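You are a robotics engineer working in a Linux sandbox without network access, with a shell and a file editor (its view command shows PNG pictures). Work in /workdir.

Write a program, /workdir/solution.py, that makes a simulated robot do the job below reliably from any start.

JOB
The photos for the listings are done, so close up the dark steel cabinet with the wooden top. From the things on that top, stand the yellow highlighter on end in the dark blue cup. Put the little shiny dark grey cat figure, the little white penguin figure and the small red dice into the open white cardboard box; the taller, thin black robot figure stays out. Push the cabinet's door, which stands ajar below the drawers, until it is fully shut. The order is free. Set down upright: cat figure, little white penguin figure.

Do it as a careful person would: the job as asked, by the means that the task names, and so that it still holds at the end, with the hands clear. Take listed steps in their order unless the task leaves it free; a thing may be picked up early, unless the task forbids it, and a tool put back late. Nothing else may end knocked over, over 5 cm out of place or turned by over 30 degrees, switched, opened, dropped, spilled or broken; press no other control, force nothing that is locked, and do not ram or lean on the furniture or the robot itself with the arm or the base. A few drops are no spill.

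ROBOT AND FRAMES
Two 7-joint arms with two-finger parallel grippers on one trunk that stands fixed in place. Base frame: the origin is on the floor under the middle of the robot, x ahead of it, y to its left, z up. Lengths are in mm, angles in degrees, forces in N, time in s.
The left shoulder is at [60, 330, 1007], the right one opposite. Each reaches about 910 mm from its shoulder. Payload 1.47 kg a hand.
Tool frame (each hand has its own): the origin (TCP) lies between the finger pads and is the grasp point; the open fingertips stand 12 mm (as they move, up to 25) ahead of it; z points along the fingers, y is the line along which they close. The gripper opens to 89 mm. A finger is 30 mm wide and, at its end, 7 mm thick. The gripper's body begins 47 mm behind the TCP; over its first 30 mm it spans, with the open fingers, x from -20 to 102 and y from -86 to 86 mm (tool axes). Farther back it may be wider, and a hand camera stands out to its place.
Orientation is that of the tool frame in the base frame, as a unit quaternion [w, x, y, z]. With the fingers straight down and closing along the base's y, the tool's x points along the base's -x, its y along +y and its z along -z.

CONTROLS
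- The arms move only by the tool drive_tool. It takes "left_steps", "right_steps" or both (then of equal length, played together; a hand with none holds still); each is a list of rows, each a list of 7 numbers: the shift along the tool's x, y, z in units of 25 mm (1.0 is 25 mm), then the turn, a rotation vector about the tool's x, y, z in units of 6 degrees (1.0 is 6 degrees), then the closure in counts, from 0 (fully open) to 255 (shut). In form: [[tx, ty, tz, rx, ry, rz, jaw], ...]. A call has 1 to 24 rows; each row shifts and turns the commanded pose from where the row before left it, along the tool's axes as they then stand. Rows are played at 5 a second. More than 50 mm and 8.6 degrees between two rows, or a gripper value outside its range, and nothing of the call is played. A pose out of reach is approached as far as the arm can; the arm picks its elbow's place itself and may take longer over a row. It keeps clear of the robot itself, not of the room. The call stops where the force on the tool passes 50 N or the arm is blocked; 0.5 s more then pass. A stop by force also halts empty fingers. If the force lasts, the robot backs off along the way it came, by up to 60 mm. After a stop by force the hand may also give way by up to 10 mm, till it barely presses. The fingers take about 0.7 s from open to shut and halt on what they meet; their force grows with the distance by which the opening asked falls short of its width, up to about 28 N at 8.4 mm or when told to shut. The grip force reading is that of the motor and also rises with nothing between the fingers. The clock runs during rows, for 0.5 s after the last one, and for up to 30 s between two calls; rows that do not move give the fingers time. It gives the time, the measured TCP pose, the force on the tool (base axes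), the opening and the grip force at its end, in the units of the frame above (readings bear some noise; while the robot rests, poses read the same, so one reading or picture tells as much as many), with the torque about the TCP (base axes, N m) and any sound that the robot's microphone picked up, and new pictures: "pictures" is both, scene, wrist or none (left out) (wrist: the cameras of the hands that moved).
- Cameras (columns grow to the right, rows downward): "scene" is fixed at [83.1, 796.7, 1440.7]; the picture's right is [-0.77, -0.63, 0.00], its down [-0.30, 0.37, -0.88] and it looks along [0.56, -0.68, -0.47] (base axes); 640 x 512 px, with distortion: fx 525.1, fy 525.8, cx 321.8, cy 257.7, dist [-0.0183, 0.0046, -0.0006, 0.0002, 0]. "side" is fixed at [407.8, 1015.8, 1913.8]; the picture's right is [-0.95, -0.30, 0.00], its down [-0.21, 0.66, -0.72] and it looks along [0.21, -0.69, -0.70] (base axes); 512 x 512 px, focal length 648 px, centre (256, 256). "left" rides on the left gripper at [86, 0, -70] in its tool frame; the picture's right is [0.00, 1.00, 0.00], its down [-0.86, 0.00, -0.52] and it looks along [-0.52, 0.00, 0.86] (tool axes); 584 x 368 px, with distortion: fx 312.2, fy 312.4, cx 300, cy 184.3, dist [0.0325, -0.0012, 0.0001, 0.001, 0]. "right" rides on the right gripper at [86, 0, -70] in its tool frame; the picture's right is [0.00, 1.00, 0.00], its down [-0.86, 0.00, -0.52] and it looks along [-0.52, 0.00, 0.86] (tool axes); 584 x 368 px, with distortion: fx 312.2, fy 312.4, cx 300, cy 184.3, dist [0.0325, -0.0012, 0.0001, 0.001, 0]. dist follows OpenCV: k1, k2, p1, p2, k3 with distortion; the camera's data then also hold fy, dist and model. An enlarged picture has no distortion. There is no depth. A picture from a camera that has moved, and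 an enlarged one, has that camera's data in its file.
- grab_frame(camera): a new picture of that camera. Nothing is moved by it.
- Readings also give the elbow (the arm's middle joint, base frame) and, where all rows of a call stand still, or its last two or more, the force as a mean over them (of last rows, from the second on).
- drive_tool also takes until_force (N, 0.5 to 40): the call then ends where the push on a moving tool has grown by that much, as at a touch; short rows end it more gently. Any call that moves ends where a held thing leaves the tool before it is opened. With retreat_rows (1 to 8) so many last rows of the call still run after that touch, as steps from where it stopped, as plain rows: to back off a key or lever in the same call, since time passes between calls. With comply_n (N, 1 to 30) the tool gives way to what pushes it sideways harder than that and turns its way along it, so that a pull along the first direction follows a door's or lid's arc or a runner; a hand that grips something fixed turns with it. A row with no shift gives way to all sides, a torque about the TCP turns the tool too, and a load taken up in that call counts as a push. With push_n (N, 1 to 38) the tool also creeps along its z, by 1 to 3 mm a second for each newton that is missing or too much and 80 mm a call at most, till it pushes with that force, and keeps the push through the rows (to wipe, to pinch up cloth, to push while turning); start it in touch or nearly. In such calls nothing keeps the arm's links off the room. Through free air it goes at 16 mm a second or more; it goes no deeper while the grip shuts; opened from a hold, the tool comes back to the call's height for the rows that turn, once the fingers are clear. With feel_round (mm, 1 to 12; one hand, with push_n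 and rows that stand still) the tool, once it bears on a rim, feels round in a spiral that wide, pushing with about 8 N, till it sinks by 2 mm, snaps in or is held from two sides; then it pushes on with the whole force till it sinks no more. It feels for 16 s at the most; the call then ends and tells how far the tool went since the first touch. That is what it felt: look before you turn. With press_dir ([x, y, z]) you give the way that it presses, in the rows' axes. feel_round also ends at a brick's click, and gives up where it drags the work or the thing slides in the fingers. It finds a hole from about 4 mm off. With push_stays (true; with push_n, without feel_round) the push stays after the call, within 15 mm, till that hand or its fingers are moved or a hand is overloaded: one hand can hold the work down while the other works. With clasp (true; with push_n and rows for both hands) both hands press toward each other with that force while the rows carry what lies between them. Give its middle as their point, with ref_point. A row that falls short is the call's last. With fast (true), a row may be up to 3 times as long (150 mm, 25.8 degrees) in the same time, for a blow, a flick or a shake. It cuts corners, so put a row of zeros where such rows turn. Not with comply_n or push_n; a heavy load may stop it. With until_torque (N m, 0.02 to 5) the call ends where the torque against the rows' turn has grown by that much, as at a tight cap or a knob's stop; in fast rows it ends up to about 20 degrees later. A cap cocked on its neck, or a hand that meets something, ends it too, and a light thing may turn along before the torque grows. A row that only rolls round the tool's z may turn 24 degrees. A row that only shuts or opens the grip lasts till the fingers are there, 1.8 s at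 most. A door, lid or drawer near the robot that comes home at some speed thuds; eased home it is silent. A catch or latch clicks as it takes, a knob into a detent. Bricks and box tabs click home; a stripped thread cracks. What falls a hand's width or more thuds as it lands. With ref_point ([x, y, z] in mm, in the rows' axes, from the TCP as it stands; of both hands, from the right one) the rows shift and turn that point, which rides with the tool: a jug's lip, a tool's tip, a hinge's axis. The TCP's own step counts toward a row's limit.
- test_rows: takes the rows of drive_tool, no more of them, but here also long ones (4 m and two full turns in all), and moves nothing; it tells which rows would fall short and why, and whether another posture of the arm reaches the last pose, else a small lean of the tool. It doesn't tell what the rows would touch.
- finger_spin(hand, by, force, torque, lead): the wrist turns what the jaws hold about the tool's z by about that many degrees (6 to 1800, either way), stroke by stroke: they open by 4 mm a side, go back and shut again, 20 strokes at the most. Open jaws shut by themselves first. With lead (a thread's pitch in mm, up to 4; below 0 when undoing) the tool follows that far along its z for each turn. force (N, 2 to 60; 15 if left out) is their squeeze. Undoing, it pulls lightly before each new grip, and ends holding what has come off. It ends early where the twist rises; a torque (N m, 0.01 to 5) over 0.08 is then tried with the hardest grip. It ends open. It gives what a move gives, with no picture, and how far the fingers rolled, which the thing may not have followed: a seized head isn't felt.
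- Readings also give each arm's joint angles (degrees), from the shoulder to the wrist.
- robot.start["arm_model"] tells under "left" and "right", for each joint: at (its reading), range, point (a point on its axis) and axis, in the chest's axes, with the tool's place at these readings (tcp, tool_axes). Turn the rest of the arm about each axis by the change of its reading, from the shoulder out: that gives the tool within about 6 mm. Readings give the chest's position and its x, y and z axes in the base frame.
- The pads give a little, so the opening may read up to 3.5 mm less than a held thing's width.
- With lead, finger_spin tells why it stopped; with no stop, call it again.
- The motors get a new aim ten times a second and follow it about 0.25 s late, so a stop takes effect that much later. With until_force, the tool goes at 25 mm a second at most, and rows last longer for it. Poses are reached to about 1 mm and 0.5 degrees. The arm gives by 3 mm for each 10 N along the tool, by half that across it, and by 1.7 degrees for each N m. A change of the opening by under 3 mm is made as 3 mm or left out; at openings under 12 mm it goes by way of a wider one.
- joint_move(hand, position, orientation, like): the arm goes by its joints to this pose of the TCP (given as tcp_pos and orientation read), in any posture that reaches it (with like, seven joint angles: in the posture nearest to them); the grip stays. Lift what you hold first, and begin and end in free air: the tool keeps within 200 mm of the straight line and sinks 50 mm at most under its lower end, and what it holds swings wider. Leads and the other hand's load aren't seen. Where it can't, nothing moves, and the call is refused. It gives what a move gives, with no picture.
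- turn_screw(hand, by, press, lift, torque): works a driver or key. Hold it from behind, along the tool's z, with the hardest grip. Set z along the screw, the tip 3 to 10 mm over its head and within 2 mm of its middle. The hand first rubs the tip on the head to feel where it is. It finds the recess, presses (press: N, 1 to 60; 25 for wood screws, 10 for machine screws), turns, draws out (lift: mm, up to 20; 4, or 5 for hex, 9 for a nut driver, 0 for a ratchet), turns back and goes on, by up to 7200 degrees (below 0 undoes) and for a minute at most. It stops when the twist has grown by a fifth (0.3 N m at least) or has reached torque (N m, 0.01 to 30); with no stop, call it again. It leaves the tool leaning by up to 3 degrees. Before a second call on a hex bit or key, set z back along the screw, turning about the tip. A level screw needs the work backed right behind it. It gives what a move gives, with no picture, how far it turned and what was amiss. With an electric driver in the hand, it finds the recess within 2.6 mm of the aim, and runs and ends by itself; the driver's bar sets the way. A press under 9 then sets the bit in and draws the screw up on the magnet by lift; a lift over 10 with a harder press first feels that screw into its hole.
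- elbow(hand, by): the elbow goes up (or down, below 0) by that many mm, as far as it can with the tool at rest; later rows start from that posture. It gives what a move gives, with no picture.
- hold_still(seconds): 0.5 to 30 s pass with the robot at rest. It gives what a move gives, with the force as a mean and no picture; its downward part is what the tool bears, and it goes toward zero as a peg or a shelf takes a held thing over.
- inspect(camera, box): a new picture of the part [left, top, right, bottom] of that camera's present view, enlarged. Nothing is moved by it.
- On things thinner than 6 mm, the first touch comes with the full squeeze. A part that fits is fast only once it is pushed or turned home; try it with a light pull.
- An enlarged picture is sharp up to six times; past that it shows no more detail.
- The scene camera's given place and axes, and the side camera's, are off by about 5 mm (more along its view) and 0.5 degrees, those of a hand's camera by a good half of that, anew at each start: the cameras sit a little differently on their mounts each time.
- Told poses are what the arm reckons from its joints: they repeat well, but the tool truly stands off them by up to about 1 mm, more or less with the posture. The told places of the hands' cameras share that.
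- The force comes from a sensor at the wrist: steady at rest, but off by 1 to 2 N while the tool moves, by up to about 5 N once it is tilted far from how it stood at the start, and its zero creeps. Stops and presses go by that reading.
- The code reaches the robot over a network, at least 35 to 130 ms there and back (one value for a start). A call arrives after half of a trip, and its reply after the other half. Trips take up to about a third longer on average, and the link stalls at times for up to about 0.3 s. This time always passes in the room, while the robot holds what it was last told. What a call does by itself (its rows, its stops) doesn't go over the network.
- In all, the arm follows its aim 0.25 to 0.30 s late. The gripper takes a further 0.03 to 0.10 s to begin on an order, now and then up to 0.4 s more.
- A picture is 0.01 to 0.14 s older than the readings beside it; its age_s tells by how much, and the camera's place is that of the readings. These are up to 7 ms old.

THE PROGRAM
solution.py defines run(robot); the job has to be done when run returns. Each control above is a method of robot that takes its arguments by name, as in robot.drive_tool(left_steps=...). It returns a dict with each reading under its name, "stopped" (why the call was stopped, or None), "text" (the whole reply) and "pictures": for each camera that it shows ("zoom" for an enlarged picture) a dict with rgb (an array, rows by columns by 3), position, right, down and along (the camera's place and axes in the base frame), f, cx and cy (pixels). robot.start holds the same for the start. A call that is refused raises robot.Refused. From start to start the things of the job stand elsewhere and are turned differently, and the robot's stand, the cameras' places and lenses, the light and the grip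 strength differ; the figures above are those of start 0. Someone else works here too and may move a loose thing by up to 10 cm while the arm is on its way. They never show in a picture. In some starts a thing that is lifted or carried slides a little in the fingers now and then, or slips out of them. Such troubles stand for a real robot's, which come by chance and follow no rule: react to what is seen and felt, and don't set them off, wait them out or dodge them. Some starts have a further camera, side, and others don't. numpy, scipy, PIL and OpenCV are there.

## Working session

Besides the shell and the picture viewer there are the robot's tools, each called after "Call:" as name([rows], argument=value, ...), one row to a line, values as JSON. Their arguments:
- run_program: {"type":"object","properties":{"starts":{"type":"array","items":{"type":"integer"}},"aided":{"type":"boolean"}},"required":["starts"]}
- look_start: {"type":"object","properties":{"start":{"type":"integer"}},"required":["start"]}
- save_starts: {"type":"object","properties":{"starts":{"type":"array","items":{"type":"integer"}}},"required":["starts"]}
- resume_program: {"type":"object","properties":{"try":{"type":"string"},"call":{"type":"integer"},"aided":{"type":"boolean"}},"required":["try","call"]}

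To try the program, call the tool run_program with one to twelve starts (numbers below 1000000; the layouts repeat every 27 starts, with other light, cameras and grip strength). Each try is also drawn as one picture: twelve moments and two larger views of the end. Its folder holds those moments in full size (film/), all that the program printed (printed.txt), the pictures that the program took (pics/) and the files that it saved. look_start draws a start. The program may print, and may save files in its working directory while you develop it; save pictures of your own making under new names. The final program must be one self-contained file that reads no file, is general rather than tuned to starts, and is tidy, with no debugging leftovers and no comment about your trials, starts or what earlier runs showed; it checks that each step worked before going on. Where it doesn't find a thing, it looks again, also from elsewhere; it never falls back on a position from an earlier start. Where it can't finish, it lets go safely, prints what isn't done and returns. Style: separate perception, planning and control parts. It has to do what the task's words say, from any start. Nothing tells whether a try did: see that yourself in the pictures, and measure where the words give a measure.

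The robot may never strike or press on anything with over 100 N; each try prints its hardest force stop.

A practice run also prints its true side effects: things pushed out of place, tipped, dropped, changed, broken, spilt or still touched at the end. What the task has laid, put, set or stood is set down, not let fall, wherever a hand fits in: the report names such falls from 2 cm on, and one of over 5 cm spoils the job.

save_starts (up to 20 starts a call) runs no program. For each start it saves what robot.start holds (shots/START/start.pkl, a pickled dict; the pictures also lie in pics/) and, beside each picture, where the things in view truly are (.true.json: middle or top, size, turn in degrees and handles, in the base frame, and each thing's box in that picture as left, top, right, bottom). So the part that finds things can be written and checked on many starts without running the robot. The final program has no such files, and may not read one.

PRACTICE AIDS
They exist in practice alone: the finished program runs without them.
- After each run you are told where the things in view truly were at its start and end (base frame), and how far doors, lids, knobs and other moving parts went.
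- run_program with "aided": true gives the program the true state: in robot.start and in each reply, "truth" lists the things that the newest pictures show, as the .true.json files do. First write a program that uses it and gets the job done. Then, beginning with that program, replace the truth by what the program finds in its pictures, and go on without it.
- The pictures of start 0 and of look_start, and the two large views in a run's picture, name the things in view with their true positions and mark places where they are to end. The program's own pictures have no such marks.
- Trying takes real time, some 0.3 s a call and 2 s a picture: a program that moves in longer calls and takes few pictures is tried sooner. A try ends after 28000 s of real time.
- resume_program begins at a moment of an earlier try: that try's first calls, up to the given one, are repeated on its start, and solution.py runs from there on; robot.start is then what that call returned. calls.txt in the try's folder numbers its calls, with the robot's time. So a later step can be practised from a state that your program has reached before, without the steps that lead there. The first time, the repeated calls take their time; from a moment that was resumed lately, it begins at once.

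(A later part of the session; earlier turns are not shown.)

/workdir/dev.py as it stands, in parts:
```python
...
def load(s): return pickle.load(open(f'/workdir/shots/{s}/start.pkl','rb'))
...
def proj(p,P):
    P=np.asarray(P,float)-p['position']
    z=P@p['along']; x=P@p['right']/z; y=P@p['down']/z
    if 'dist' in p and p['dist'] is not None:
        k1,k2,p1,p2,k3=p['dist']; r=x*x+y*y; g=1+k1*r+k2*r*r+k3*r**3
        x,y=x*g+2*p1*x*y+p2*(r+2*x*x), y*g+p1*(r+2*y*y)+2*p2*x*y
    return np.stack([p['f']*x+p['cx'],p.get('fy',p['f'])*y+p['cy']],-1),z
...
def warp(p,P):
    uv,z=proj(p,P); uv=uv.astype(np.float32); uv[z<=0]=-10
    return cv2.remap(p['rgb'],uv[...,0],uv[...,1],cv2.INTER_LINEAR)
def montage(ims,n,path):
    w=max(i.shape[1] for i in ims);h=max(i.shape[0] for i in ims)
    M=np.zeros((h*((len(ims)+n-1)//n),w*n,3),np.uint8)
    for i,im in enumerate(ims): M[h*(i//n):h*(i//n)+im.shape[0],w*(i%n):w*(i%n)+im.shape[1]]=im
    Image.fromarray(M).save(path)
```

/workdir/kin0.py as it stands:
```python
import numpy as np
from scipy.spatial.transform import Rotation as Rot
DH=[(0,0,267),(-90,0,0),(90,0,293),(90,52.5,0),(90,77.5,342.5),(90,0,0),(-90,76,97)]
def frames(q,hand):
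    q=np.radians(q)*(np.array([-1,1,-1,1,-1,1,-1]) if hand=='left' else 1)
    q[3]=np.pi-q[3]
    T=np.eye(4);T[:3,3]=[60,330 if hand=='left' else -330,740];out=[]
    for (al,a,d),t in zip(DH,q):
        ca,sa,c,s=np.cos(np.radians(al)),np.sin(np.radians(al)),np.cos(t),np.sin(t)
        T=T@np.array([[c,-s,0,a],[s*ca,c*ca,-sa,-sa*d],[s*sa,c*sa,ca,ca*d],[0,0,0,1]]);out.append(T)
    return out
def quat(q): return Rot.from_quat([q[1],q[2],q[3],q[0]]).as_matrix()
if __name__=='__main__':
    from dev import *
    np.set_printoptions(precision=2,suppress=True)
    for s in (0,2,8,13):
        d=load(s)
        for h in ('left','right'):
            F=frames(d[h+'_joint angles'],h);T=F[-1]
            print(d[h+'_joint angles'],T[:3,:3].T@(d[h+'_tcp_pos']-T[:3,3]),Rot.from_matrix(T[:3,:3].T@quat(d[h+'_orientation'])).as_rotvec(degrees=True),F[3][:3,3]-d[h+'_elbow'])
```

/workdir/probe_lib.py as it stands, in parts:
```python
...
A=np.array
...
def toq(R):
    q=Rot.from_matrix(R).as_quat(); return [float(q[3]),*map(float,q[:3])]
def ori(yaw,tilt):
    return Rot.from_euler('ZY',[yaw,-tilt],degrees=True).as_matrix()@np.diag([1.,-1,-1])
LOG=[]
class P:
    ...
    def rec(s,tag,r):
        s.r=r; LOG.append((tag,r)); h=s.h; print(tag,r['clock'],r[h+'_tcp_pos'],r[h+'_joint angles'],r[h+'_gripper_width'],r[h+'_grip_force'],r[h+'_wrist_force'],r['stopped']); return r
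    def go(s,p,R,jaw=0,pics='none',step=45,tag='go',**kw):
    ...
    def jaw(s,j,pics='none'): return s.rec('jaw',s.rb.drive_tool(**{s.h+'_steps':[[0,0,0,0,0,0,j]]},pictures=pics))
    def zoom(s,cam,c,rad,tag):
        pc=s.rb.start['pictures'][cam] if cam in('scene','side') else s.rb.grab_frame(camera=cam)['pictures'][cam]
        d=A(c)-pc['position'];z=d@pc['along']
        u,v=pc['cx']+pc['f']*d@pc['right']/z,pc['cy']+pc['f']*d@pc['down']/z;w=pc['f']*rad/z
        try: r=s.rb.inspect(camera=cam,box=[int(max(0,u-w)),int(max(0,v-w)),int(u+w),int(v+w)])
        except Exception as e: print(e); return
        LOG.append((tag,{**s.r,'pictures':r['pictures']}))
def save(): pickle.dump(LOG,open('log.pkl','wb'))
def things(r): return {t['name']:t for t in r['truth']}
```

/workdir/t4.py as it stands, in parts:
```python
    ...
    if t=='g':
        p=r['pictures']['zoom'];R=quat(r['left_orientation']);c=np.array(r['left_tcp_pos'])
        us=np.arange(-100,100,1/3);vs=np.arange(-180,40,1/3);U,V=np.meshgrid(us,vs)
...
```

View /workdir/v/a.png

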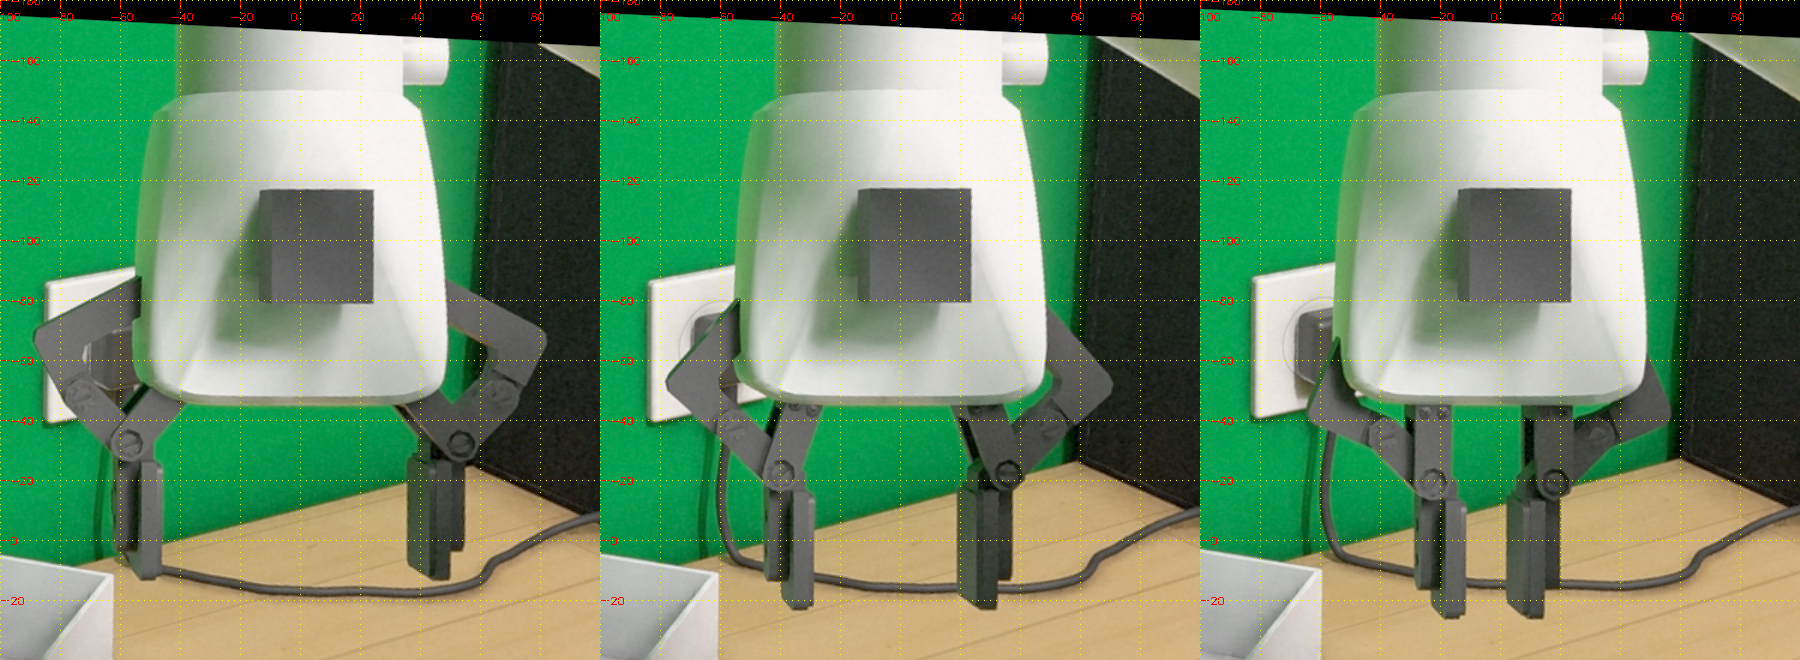

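View /workdir/v/b.png

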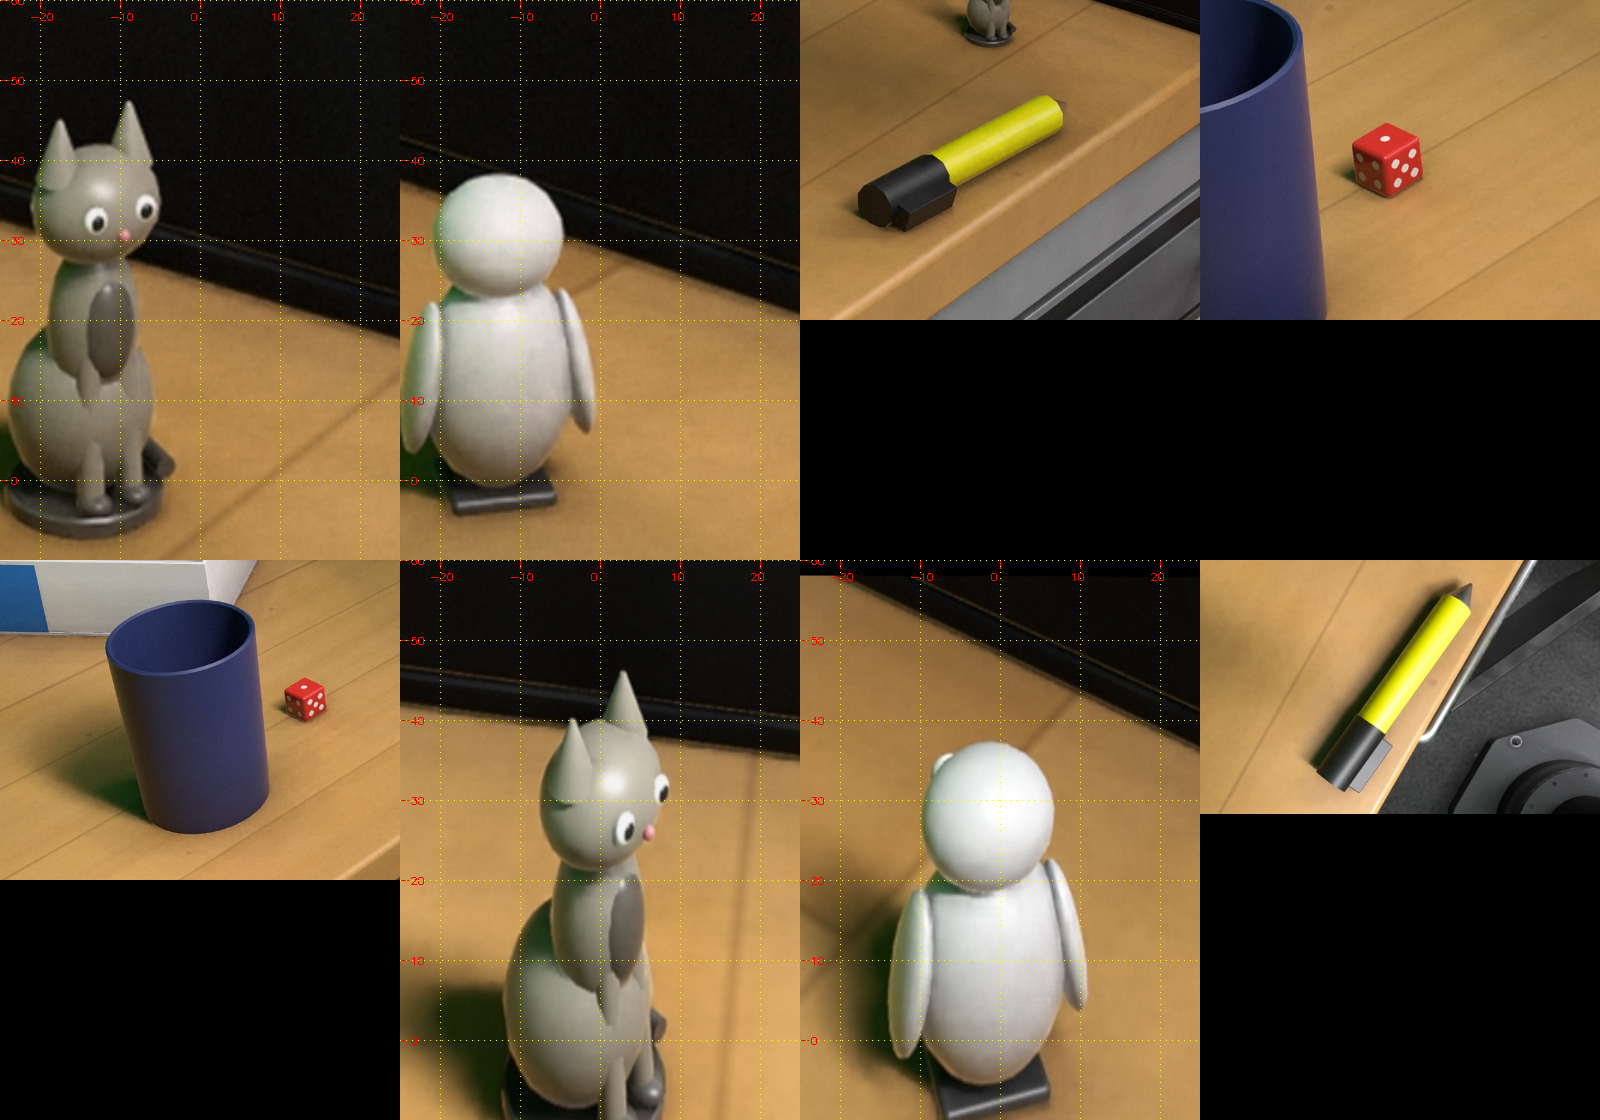

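```bash
cd /workdir; cat > t5.py <<'E'
from dev import *
from kin0 import *
np.set_printoptions(precision=1,suppress=True,linewidth=150)
def fk(q):
    F=frames(q,'left');T=F[-1].copy();T[:3,3]+=149.8*T[:3,2]
    sg=np.array([-1,1,-1,-1,-1,1,-1])
    J=np.array([np.r_[np.cross(f[:3,2],T[:3,3]-f[:3,3]),f[:3,2]]*s for f,s in zip(F,sg)]).T
    return T,J
for run in ('003_start0','004_start0'):
  L=[r for t,r in pickle.load(open(f'runs/{run}/log.pkl','rb')) if t in('go','jm','j','jaw')]
  for a,b in zip(L,L[1:]):
    q=np.array(a['left_joint angles']);qb=np.array(b['left_joint angles'])
    if abs(q-qb).max()<3: continue
    T0,_=fk(q);T1,_=fk(qb);rv=Rot.from_matrix(T1[:3,:3]@T0[:3,:3].T).as_rotvec()
    for s in np.linspace(0,1,60):
        p=T0[:3,3]*(1-s)+T1[:3,3]*s;R=Rot.from_rotvec(rv*s).as_matrix()@T0[:3,:3]
        for k in range(2):
            T,J=fk(q);e=np.r_[p-T[:3,3],Rot.from_matrix(R@T[:3,:3].T).as_rotvec()]
            q=q+np.degrees(np.linalg.pinv(J)@e)
    print(qb,q-qb)
E
python3 t5.py
cp probe_lib.py solution.py; cat >> solution.py <<'E'
def run(robot):
    p=P(robot);th=things(robot.start)
    p.rec('jm',robot.joint_move(hand='left',position=[450,250,1200],orientation=toq(ori(0,0)),like=[10,0,0,80,0,80,10]))
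    c=A([570,430,1190.]);v=c-robot.start['pictures']['scene']['position'];v/=np.linalg.norm(v)
    R=ori(np.degrees(np.arctan2(v[1],v[0])),np.degrees(np.arcsin(v[2])))
    t=c+R[:,2]*60
    R2=R@Rot.from_euler('z',-90,degrees=True).as_matrix()
    p.go(t,R2,200);p.jaw(200);p.zoom('scene',c,135,'g');p.zoom('scene',t,45,'g');p.jaw(200,'both')
    for pos,yaw,tilt in (([620,330,1100],0,30),([750,330,1100],0,45),([600,100,1080],-80,50),([500,500,1100],60,40)):
        p.go(pos,ori(yaw,tilt),200);p.jaw(200,'scene')
        for cam in ('side','right'): LOG.append(('pic',{**p.r,'pictures':robot.grab_frame(camera=cam)['pictures']}))
    save()
E
```

```text
[ 5.1 19.7 -7.2 66.3  2.8 94.3 -1.6] [ 0.2  0.  -0.2 -0.   0.1  0.  -0. ]
[  0.8  19.5  -1.1  66.5   0.5  93.9 -50.1] [ 0.2  0.  -0.3 -0.   0.1  0.  -0.1]
[  8.1  19.7 -11.2  66.7   3.7  93.8  37.7] [ 0.3  0.  -0.5 -0.   0.2  0.  -0.1]
[ 17.3   1.    2.1 104.4  16.3  48.5 -33.6] [ 0.5 -0.  -0.5 -0.   0.   0.  -0. ]
[ 11.3  25.4   9.5  84.5  44.1  54.2 -82.5] [-0.2  0.   0.3  0.  -0.1 -0.1  0.1]
[  2.3  39.2  -9.4  27.7  -4.1 125.8 -36. ] [-0.6 -0.1  2.1  0.1 -1.3 -0.   0.5]
[  1.8  43.   -9.8  20.9  -4.1 128.9 -37. ] [ 0.4 -2.1  0.2  4.  -0.3 -1.8  0.3]
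[  2.1  43.2 -11.8  21.7  -3.4 127.8 -26.5] [-0.1 -0.   0.3  0.  -0.2 -0.   0.1]
[ 18.4 -11.3  -9.4 108.7  18.   59.  -42.3] [  -8.2   95.4   17.2 -172.    -5.2   74.8   17.6]
[  19.5   15.   -15.5  110.    79.7   66.7 -119. ] [-0.1 -0.   0.1  0.  -0.  -0.   0. ]
[  26.9   12.   -11.1  114.7   99.3   36.9 -118. ] [ 0.4  0.  -0.5  0.   0.   0.1  0. ]
[ 21.  -11.2 -11.8 108.6  17.5  58.9 -42. ] [-0.4  0.   0.4 -0.   0.1  0.  -0.1]
[ 25.5   2.5  -8.6 104.6  25.8  53.2 -55.4] [ 0.3  0.  -0.3 -0.   0.   0.  -0. ]
```

Call:
run_program(starts=[0])

```text
start 0: the program crashed; ended at 0 s after 0 calls; force stops 0; side effects: none; picture: runs/005_start0/film.png
truly, at the start (base frame, mm): highlighter middle [578.0, 32.0, 937.0], turned 84.0 degrees; pen cup top [673.0, 447.0, 934.0], turned 20.0 degrees; little cat figure middle [640.0, -75.0, 955.0], turned -118.0 degrees; open white box top [917.0, 339.0, 933.0], turned -143.0 degrees; little penguin figure middle [746.0, -67.0, 950.0], turned 51.0 degrees; dice middle [694.0, 354.0, 939.0], turned 93.0 degrees; second cabinet door middle [434.0, -121.0, 382.0], turned to 25.0 degrees (shut 0.0, open 110.0); light tent button middle [497.0, -185.0, 1130.0], slid to -0.0 (shut 0.0, open 2.0)
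truly, at the end (base frame, mm): highlighter middle [578.0, 32.0, 937.0], turned 84.0 degrees; pen cup top [673.0, 447.0, 934.0], turned 20.0 degrees; little cat figure middle [640.0, -75.0, 955.0], turned -118.0 degrees; open white box top [917.0, 339.0, 933.0], turned -143.0 degrees; little penguin figure middle [746.0, -67.0, 950.0], turned 51.0 degrees; dice middle [694.0, 354.0, 939.0], turned 93.0 degrees; second cabinet door middle [434.0, -121.0, 382.0], turned to 25.0 degrees (shut 0.0, open 110.0); light tent button middle [497.0, -185.0, 1130.0], slid to -0.0 (shut 0.0, open 2.0)
truly, parts that move: second cabinet door turns from 0 (shut) to 110 (open) degrees: 25 at the start, 25 to 25 on the way, 25 at the end; light tent button slides from 0 (shut) to 2 (open) mm: -0 at the start, -0 to -0 on the way, -0 at the end
Traceback (most recent call last):
  File "solution.py", line 34, in run
    p=P(robot);th=things(robot.start)
                  ~~~~~~^^^^^^^^^^^^^
  File "solution.py", line 32, in things
    def things(r): return {t['name']:t for t in r['truth']}
                                                ~^^^^^^^^^
KeyError: 'truth'
```

Call:
run_program(starts=[0], aided=true)

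```text
start 0: the program ran to its end; ended at 23 s after 22 calls; force stops 0; side effects: none; picture: runs/006_start0/film.png
truly, at the start (base frame, mm): highlighter middle [578.0, 32.0, 937.0], turned 84.0 degrees; pen cup top [673.0, 447.0, 934.0], turned 20.0 degrees; little cat figure middle [640.0, -75.0, 955.0], turned -118.0 degrees; open white box top [917.0, 339.0, 933.0], turned -143.0 degrees; little penguin figure middle [746.0, -67.0, 950.0], turned 51.0 degrees; dice middle [694.0, 354.0, 939.0], turned 93.0 degrees; second cabinet door middle [434.0, -121.0, 382.0], turned to 25.0 degrees (shut 0.0, open 110.0); light tent button middle [497.0, -185.0, 1130.0], slid to -0.0 (shut 0.0, open 2.0)
truly, at the end (base frame, mm): highlighter middle [578.0, 32.0, 937.0], turned 84.0 degrees; pen cup top [673.0, 447.0, 934.0], turned 20.0 degrees; little cat figure middle [640.0, -75.0, 955.0], turned -118.0 degrees; open white box top [917.0, 339.0, 933.0], turned -143.0 degrees; little penguin figure middle [746.0, -67.0, 950.0], turned 51.0 degrees; dice middle [694.0, 354.0, 939.0], turned 93.0 degrees; second cabinet door middle [434.0, -121.0, 382.0], turned to 25.0 degrees (shut 0.0, open 110.0); brush cup middle [673.0, 447.0, 985.0], turned 20.0 degrees; light tent button middle [497.0, -185.0, 1130.0], slid to -0.0 (shut 0.0, open 2.0); third cabinet shallow drawer middle [713.0, 493.0, 813.0], slid to 0.0 (shut 0.0, open 320.0); little robot figure middle [850.0, 500.0, 968.0], turned 180.0 degrees; third cabinet tool drawer middle [711.0, 493.0, 729.0], slid to 0.0 (shut 0.0, open 320.0)
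truly, parts that move: second cabinet door turns from 0 (shut) to 110 (open) degrees: 25 at the start, 25 to 25 on the way, 25 at the end; light tent button slides from 0 (shut) to 2 (open) mm: -0 at the start, -0 to -0 on the way, -0 at the end; third cabinet shallow drawer slides from 0 (shut) to 320 (open) mm: 0 at the start, 0 to 0 on the way, 0 at the end; third cabinet tool drawer slides from 0 (shut) to 320 (open) mm: 0 at the start, 0 to 0 on the way, 0 at the end; second cabinet shallow drawer slides from 0 (shut) to 320 (open) mm: 0 at the start, 0 to 0 on the way, 0 at the end; second cabinet tool drawer slides from 0 (shut) to 320 (open) mm: 0 at the start, 0 to 0 on the way, 0 at the end
jm 3.7 [450.0, 250.4, 1199.6] [13.0, -9.8, -1.3, 88.7, -0.1, 101.3, 11.8] 88.9 0.2 [-0.4, -0.2, 0.1] None
go 6.1 [552.3, 443.3, 1134.4] [2.2, 24.6, -11.2, 56.8, -12.1, 114.0, 40.9] 18.7 0.0 [0.3, -0.1, 0.4] None
jaw 7.0 [552.0, 442.8, 1134.9] [2.2, 24.5, -11.1, 56.8, -12.1, 113.9, 40.8] 18.7 0.1 [0.3, -0.3, 0.3] None
jaw 8.0 [552.0, 442.8, 1134.9] [2.2, 24.5, -11.1, 56.8, -12.1, 113.9, 40.8] 18.7 0.0 [0.3, 0.0, 0.3] None
go 10.5 [620.3, 330.5, 1100.5] [6.6, -5.9, -6.3, 113.0, -1.6, 43.3, 1.1] 18.7 0.0 [0.0, -0.3, -0.1] None
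jaw 11.3 [620.2, 330.4, 1099.5] [6.6, -6.0, -6.3, 113.2, -1.3, 43.0, 1.0] 18.7 0.0 [-0.1, -0.3, -0.2] None
go 12.9 [749.9, 329.6, 1099.8] [5.7, 12.8, -6.1, 99.7, 2.6, 22.9, -1.6] 18.7 0.1 [0.4, -0.3, -0.7] None
jaw 13.8 [749.8, 329.7, 1100.0] [5.7, 12.8, -6.1, 99.8, 2.5, 22.7, -1.6] 18.7 0.1 [0.1, -0.5, -0.4] None
go 16.8 [598.8, 100.0, 1080.1] [-4.8, 7.4, 13.8, 103.4, 52.9, 62.3, -94.9] 18.7 0.0 [-0.9, 0.2, 0.7] None
jaw 17.6 [599.2, 100.6, 1079.9] [-4.9, 7.6, 13.8, 103.3, 53.0, 62.6, -94.9] 18.7 0.0 [-0.9, 0.6, 0.6] None
go 22.0 [498.9, 499.7, 1101.1] [-78.9, -43.7, 54.4, 130.6, 16.3, 43.5, 29.4] 18.7 0.1 [0.5, -1.0, -0.5] None
jaw 22.9 [498.8, 499.7, 1100.8] [-78.9, -43.7, 54.3, 130.7, 16.3, 43.4, 29.3] 18.7 0.0 [0.4, -0.9, -0.3] None
```

```bash
cd /workdir; cat > t6.py <<'E'
from dev import *
from kin0 import *
L=pickle.load(open('runs/006_start0/log.pkl','rb'))
def grid(out,us,vs,st):
    for i,v in enumerate(vs):
        if abs(v/st-round(v/st))<1e-6: cv2.putText(out,str(int(round(v))),(2,i+4),0,.35,(255,0,0)); out[i,::6]=(255,255,0)
    for i,u in enumerate(us):
        if abs(u/st-round(u/st))<1e-6: cv2.putText(out,str(int(round(u))),(i-10,20),0,.35,(255,0,0)); out[::6,i]=(255,255,0)
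    return out
ims=[]
G=[r for t,r in L if t=='g']
for r,(us,vs,st) in zip(G,((np.arange(-100,120,1/3),np.arange(-180,40,1/3),20),(np.arange(-30,30,1/8),np.arange(-50,30,1/8),10))):
        p=r['pictures']['zoom'];R=quat(r['left_orientation']);c=np.array(r['left_tcp_pos'])
        U,V=np.meshgrid(us,vs);v=R.T@(p['position']-c);print(v/np.linalg.norm(v))
        im=warp(p,np.stack([U,0*U,V],-1)@R.T+c); ims.append(grid((255*(im/255)**.5).astype(np.uint8),us,vs,st))
montage(ims,3,'v/a.png')
E
python3 t6.py
```

```text
[ 1.85703919e-04 -9.95171806e-01 -9.81480620e-02]
[ 1.85703919e-04 -9.95171806e-01 -9.81480620e-02]
```

View /workdir/v/a.png

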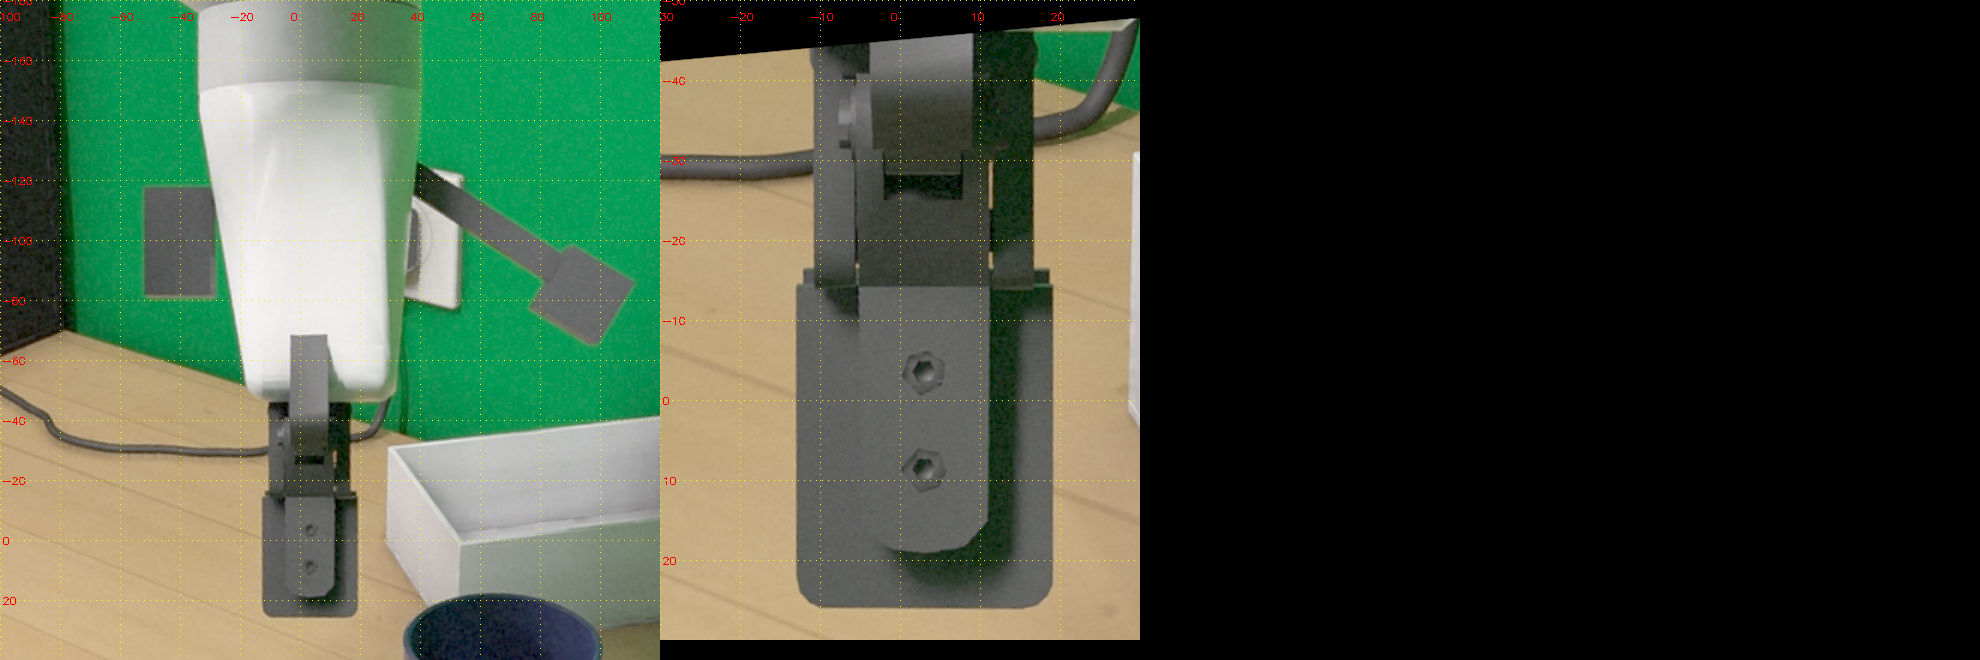

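```bash
cd /workdir; cat > t7.py <<'E'
from dev import *
from kin0 import *
LINKS=[(0,(0,0,-200),(0,0,0),50),(0,(0,0,0),(0,75,0),50),
(1,(0,0,75),(0,-60,75),50),(1,(0,-60,75),(0,-150,0),50),(1,(0,-150,0),(0,-200,0),48),
(2,(0,0,-90),(52.5,-30,-10),48),(2,(52.5,0,0),(52.5,-70,0),46),
(3,(0,0,65),(77.5,-70,40),46),(3,(77.5,-70,40),(77.5,-150,0),46),
(4,(0,0,-190),(0,0,-150),42),(4,(0,0,-150),(0,60,-50),40),(4,(0,60,-50),(0,60,0),42),
(5,(0,0,-30),(0,0,30),42),(5,(0,0,0),(76,0,0),42),(5,(76,-5,0),(76,90,0),42)]
def draw(p,q,hand):
    F=frames(q,hand);m=np.zeros(p['rgb'].shape[:2],np.uint8)
    for l,a,b,r in LINKS:
        for s in np.linspace(0,1,12):
            c=F[l][:3,:3]@(np.array(a)*(1-s)+np.array(b)*s)+F[l][:3,3]
            uv,z=proj(p,c)
            if z>150 and abs(uv).max()<1500: cv2.circle(m,tuple(int(v) for v in uv),int(p['f']*r/z),255,-1)
    im=p['rgb'].copy()
    cv2.drawContours(im,cv2.findContours(m,cv2.RETR_LIST,cv2.CHAIN_APPROX_NONE)[0],-1,(255,0,0),1)
    for f in F:
        uv,z=proj(p,f[:3,3])
        if z>150: cv2.circle(im,tuple(int(v) for v in uv),3,(0,0,255),-1)
    return im
ims=[]
for s,c in ((11,'scene'),(5,'side'),(1,'side'),(2,'side'),(6,'side')):
    d=load(s);p=d['pictures'][c];p['rgb']=draw(p,d['left_joint angles'],'left');ims.append(draw(p,d['right_joint angles'],'right'))
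L=pickle.load(open('runs/006_start0/log.pkl','rb'))
X=[(r,c) for t,r in L for c in r['pictures'] if c in('scene','side')]
for i in (1,4,6,7): r,c=X[i];ims.append(draw(r['pictures'][c],r['left_joint angles'],'left'))
montage(ims,3,'v/a.png')
E
python3 t7.py
```

```text
(no output)
```

View /workdir/v/a.png

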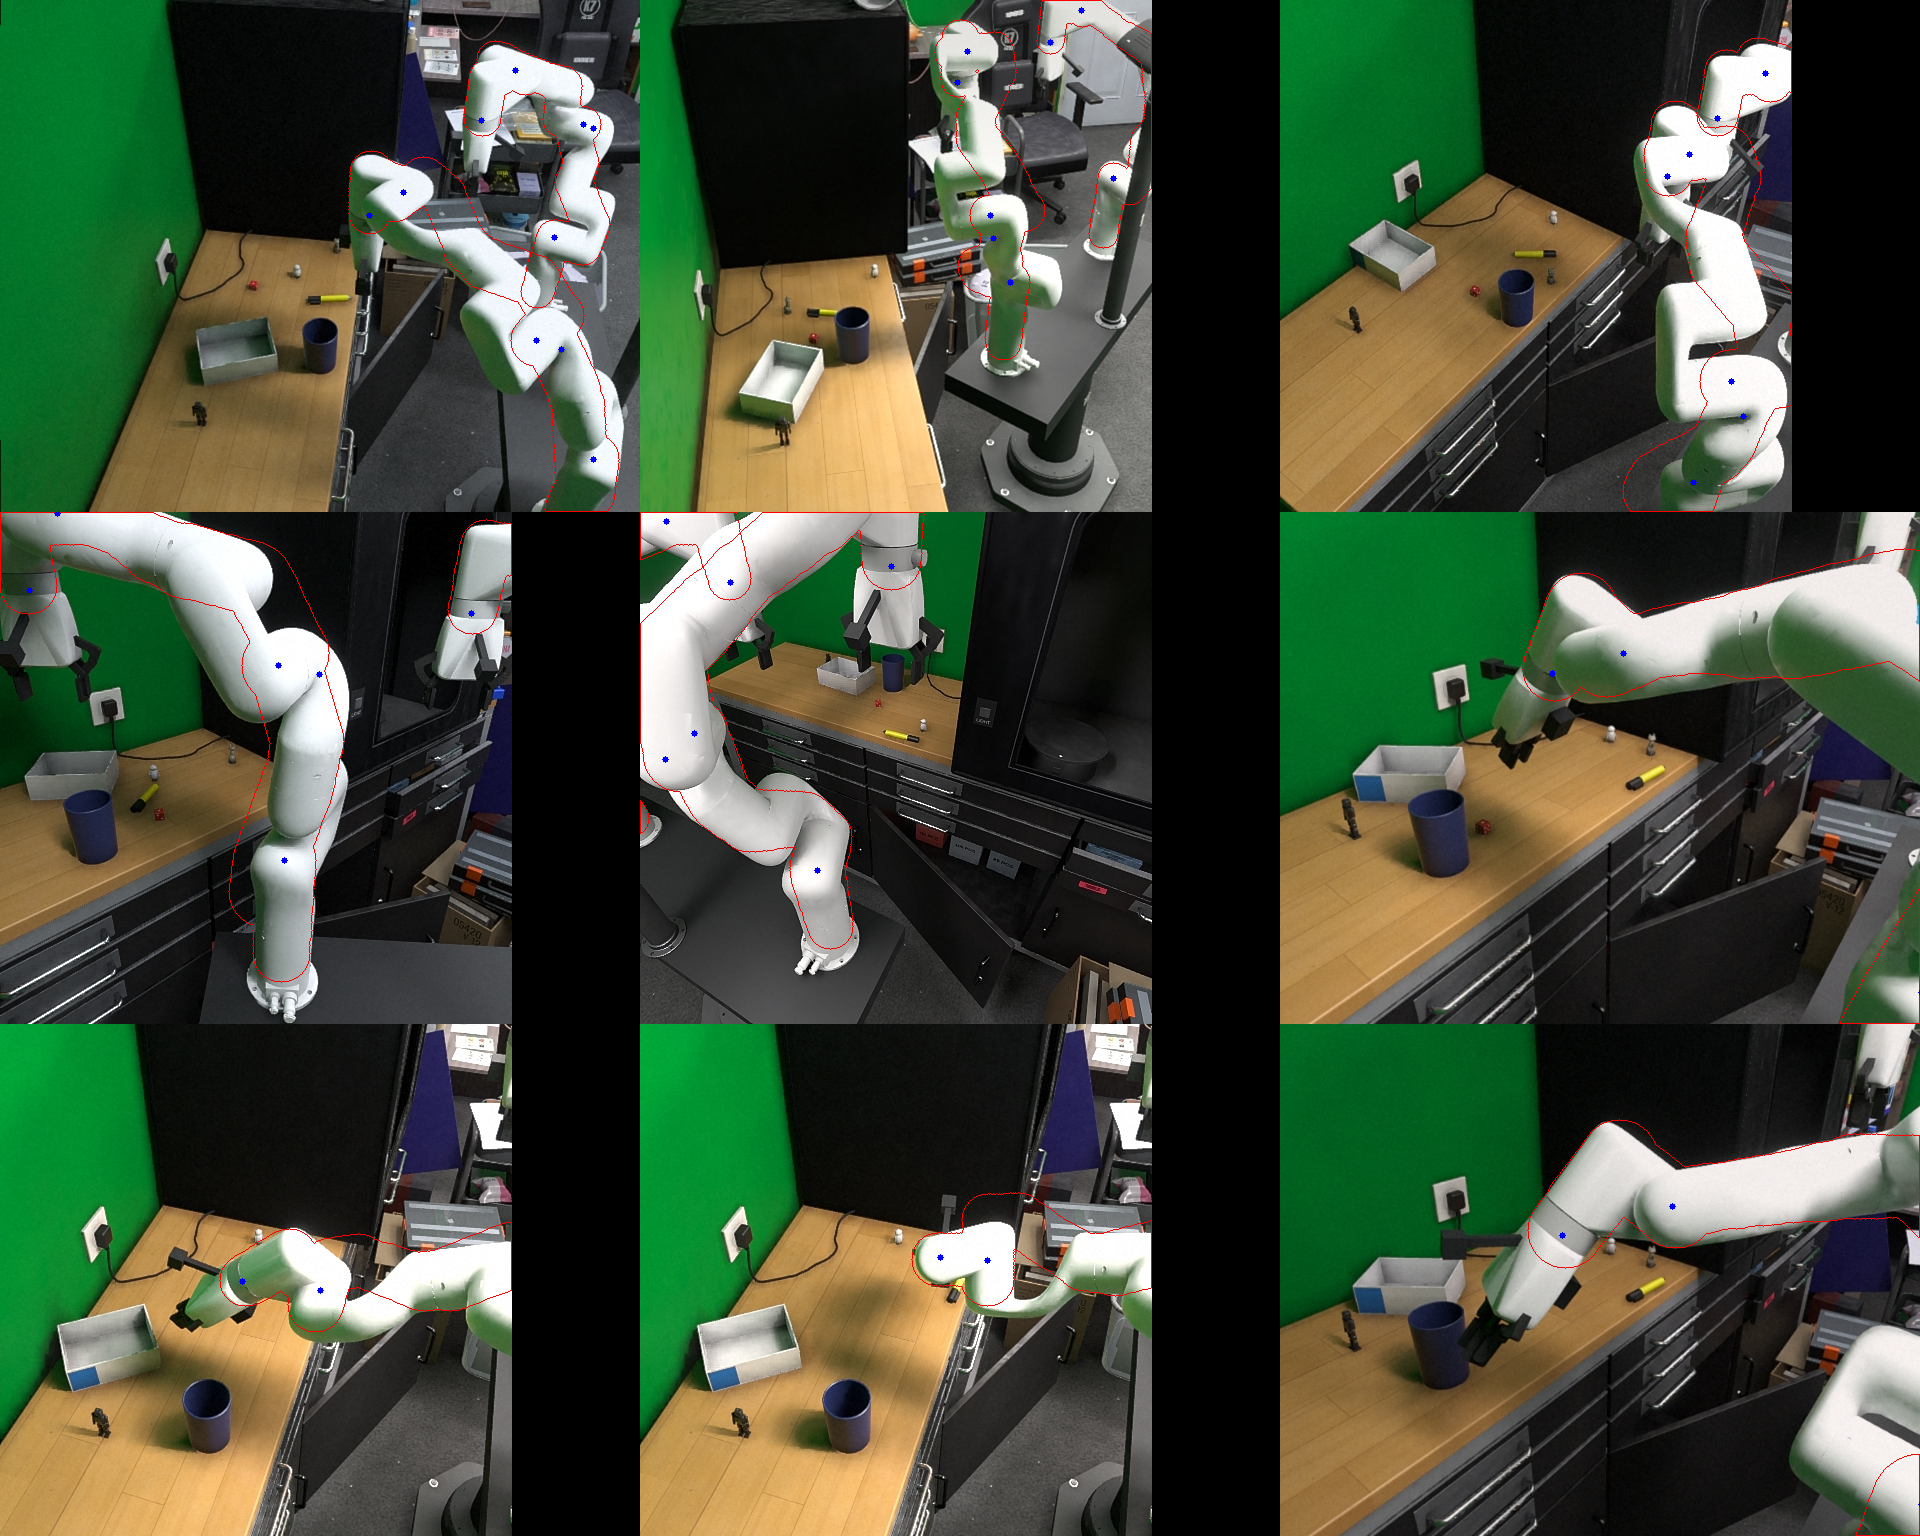

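```bash
cd /workdir; python3 - <<'E'
s=open('t7.py').read()
a=s.index('LINKS=');b=s.index('def draw')
s=s[:a]+'''LINKS=[(0,(0,0,-200),(0,0,0),50),(0,(0,0,0),(0,-85,0),50),
(1,(0,0,-85),(0,-60,-85),50),(1,(0,-60,-85),(0,-150,0),50),(1,(0,-150,0),(0,-200,0),48),
(2,(0,0,-90),(52.5,0,0),48),(2,(52.5,0,0),(52.5,85,0),46),
(3,(0,0,-85),(77.5,-80,-80),48),(3,(77.5,-80,-80),(77.5,-90,0),48),(3,(77.5,-80,0),(77.5,-150,0),46),
(4,(0,0,-190),(0,0,-150),42),(4,(0,0,-150),(0,-60,-60),40),(4,(0,-60,-60),(0,-60,0),42),
(5,(0,0,-30),(0,0,30),42),(5,(0,0,0),(76,0,0),42),(5,(76,-5,0),(76,90,0),42)]
'''+s[b:]
open('t7.py','w').write(s)
E
python3 t7.py
```

```text
(no output)
```

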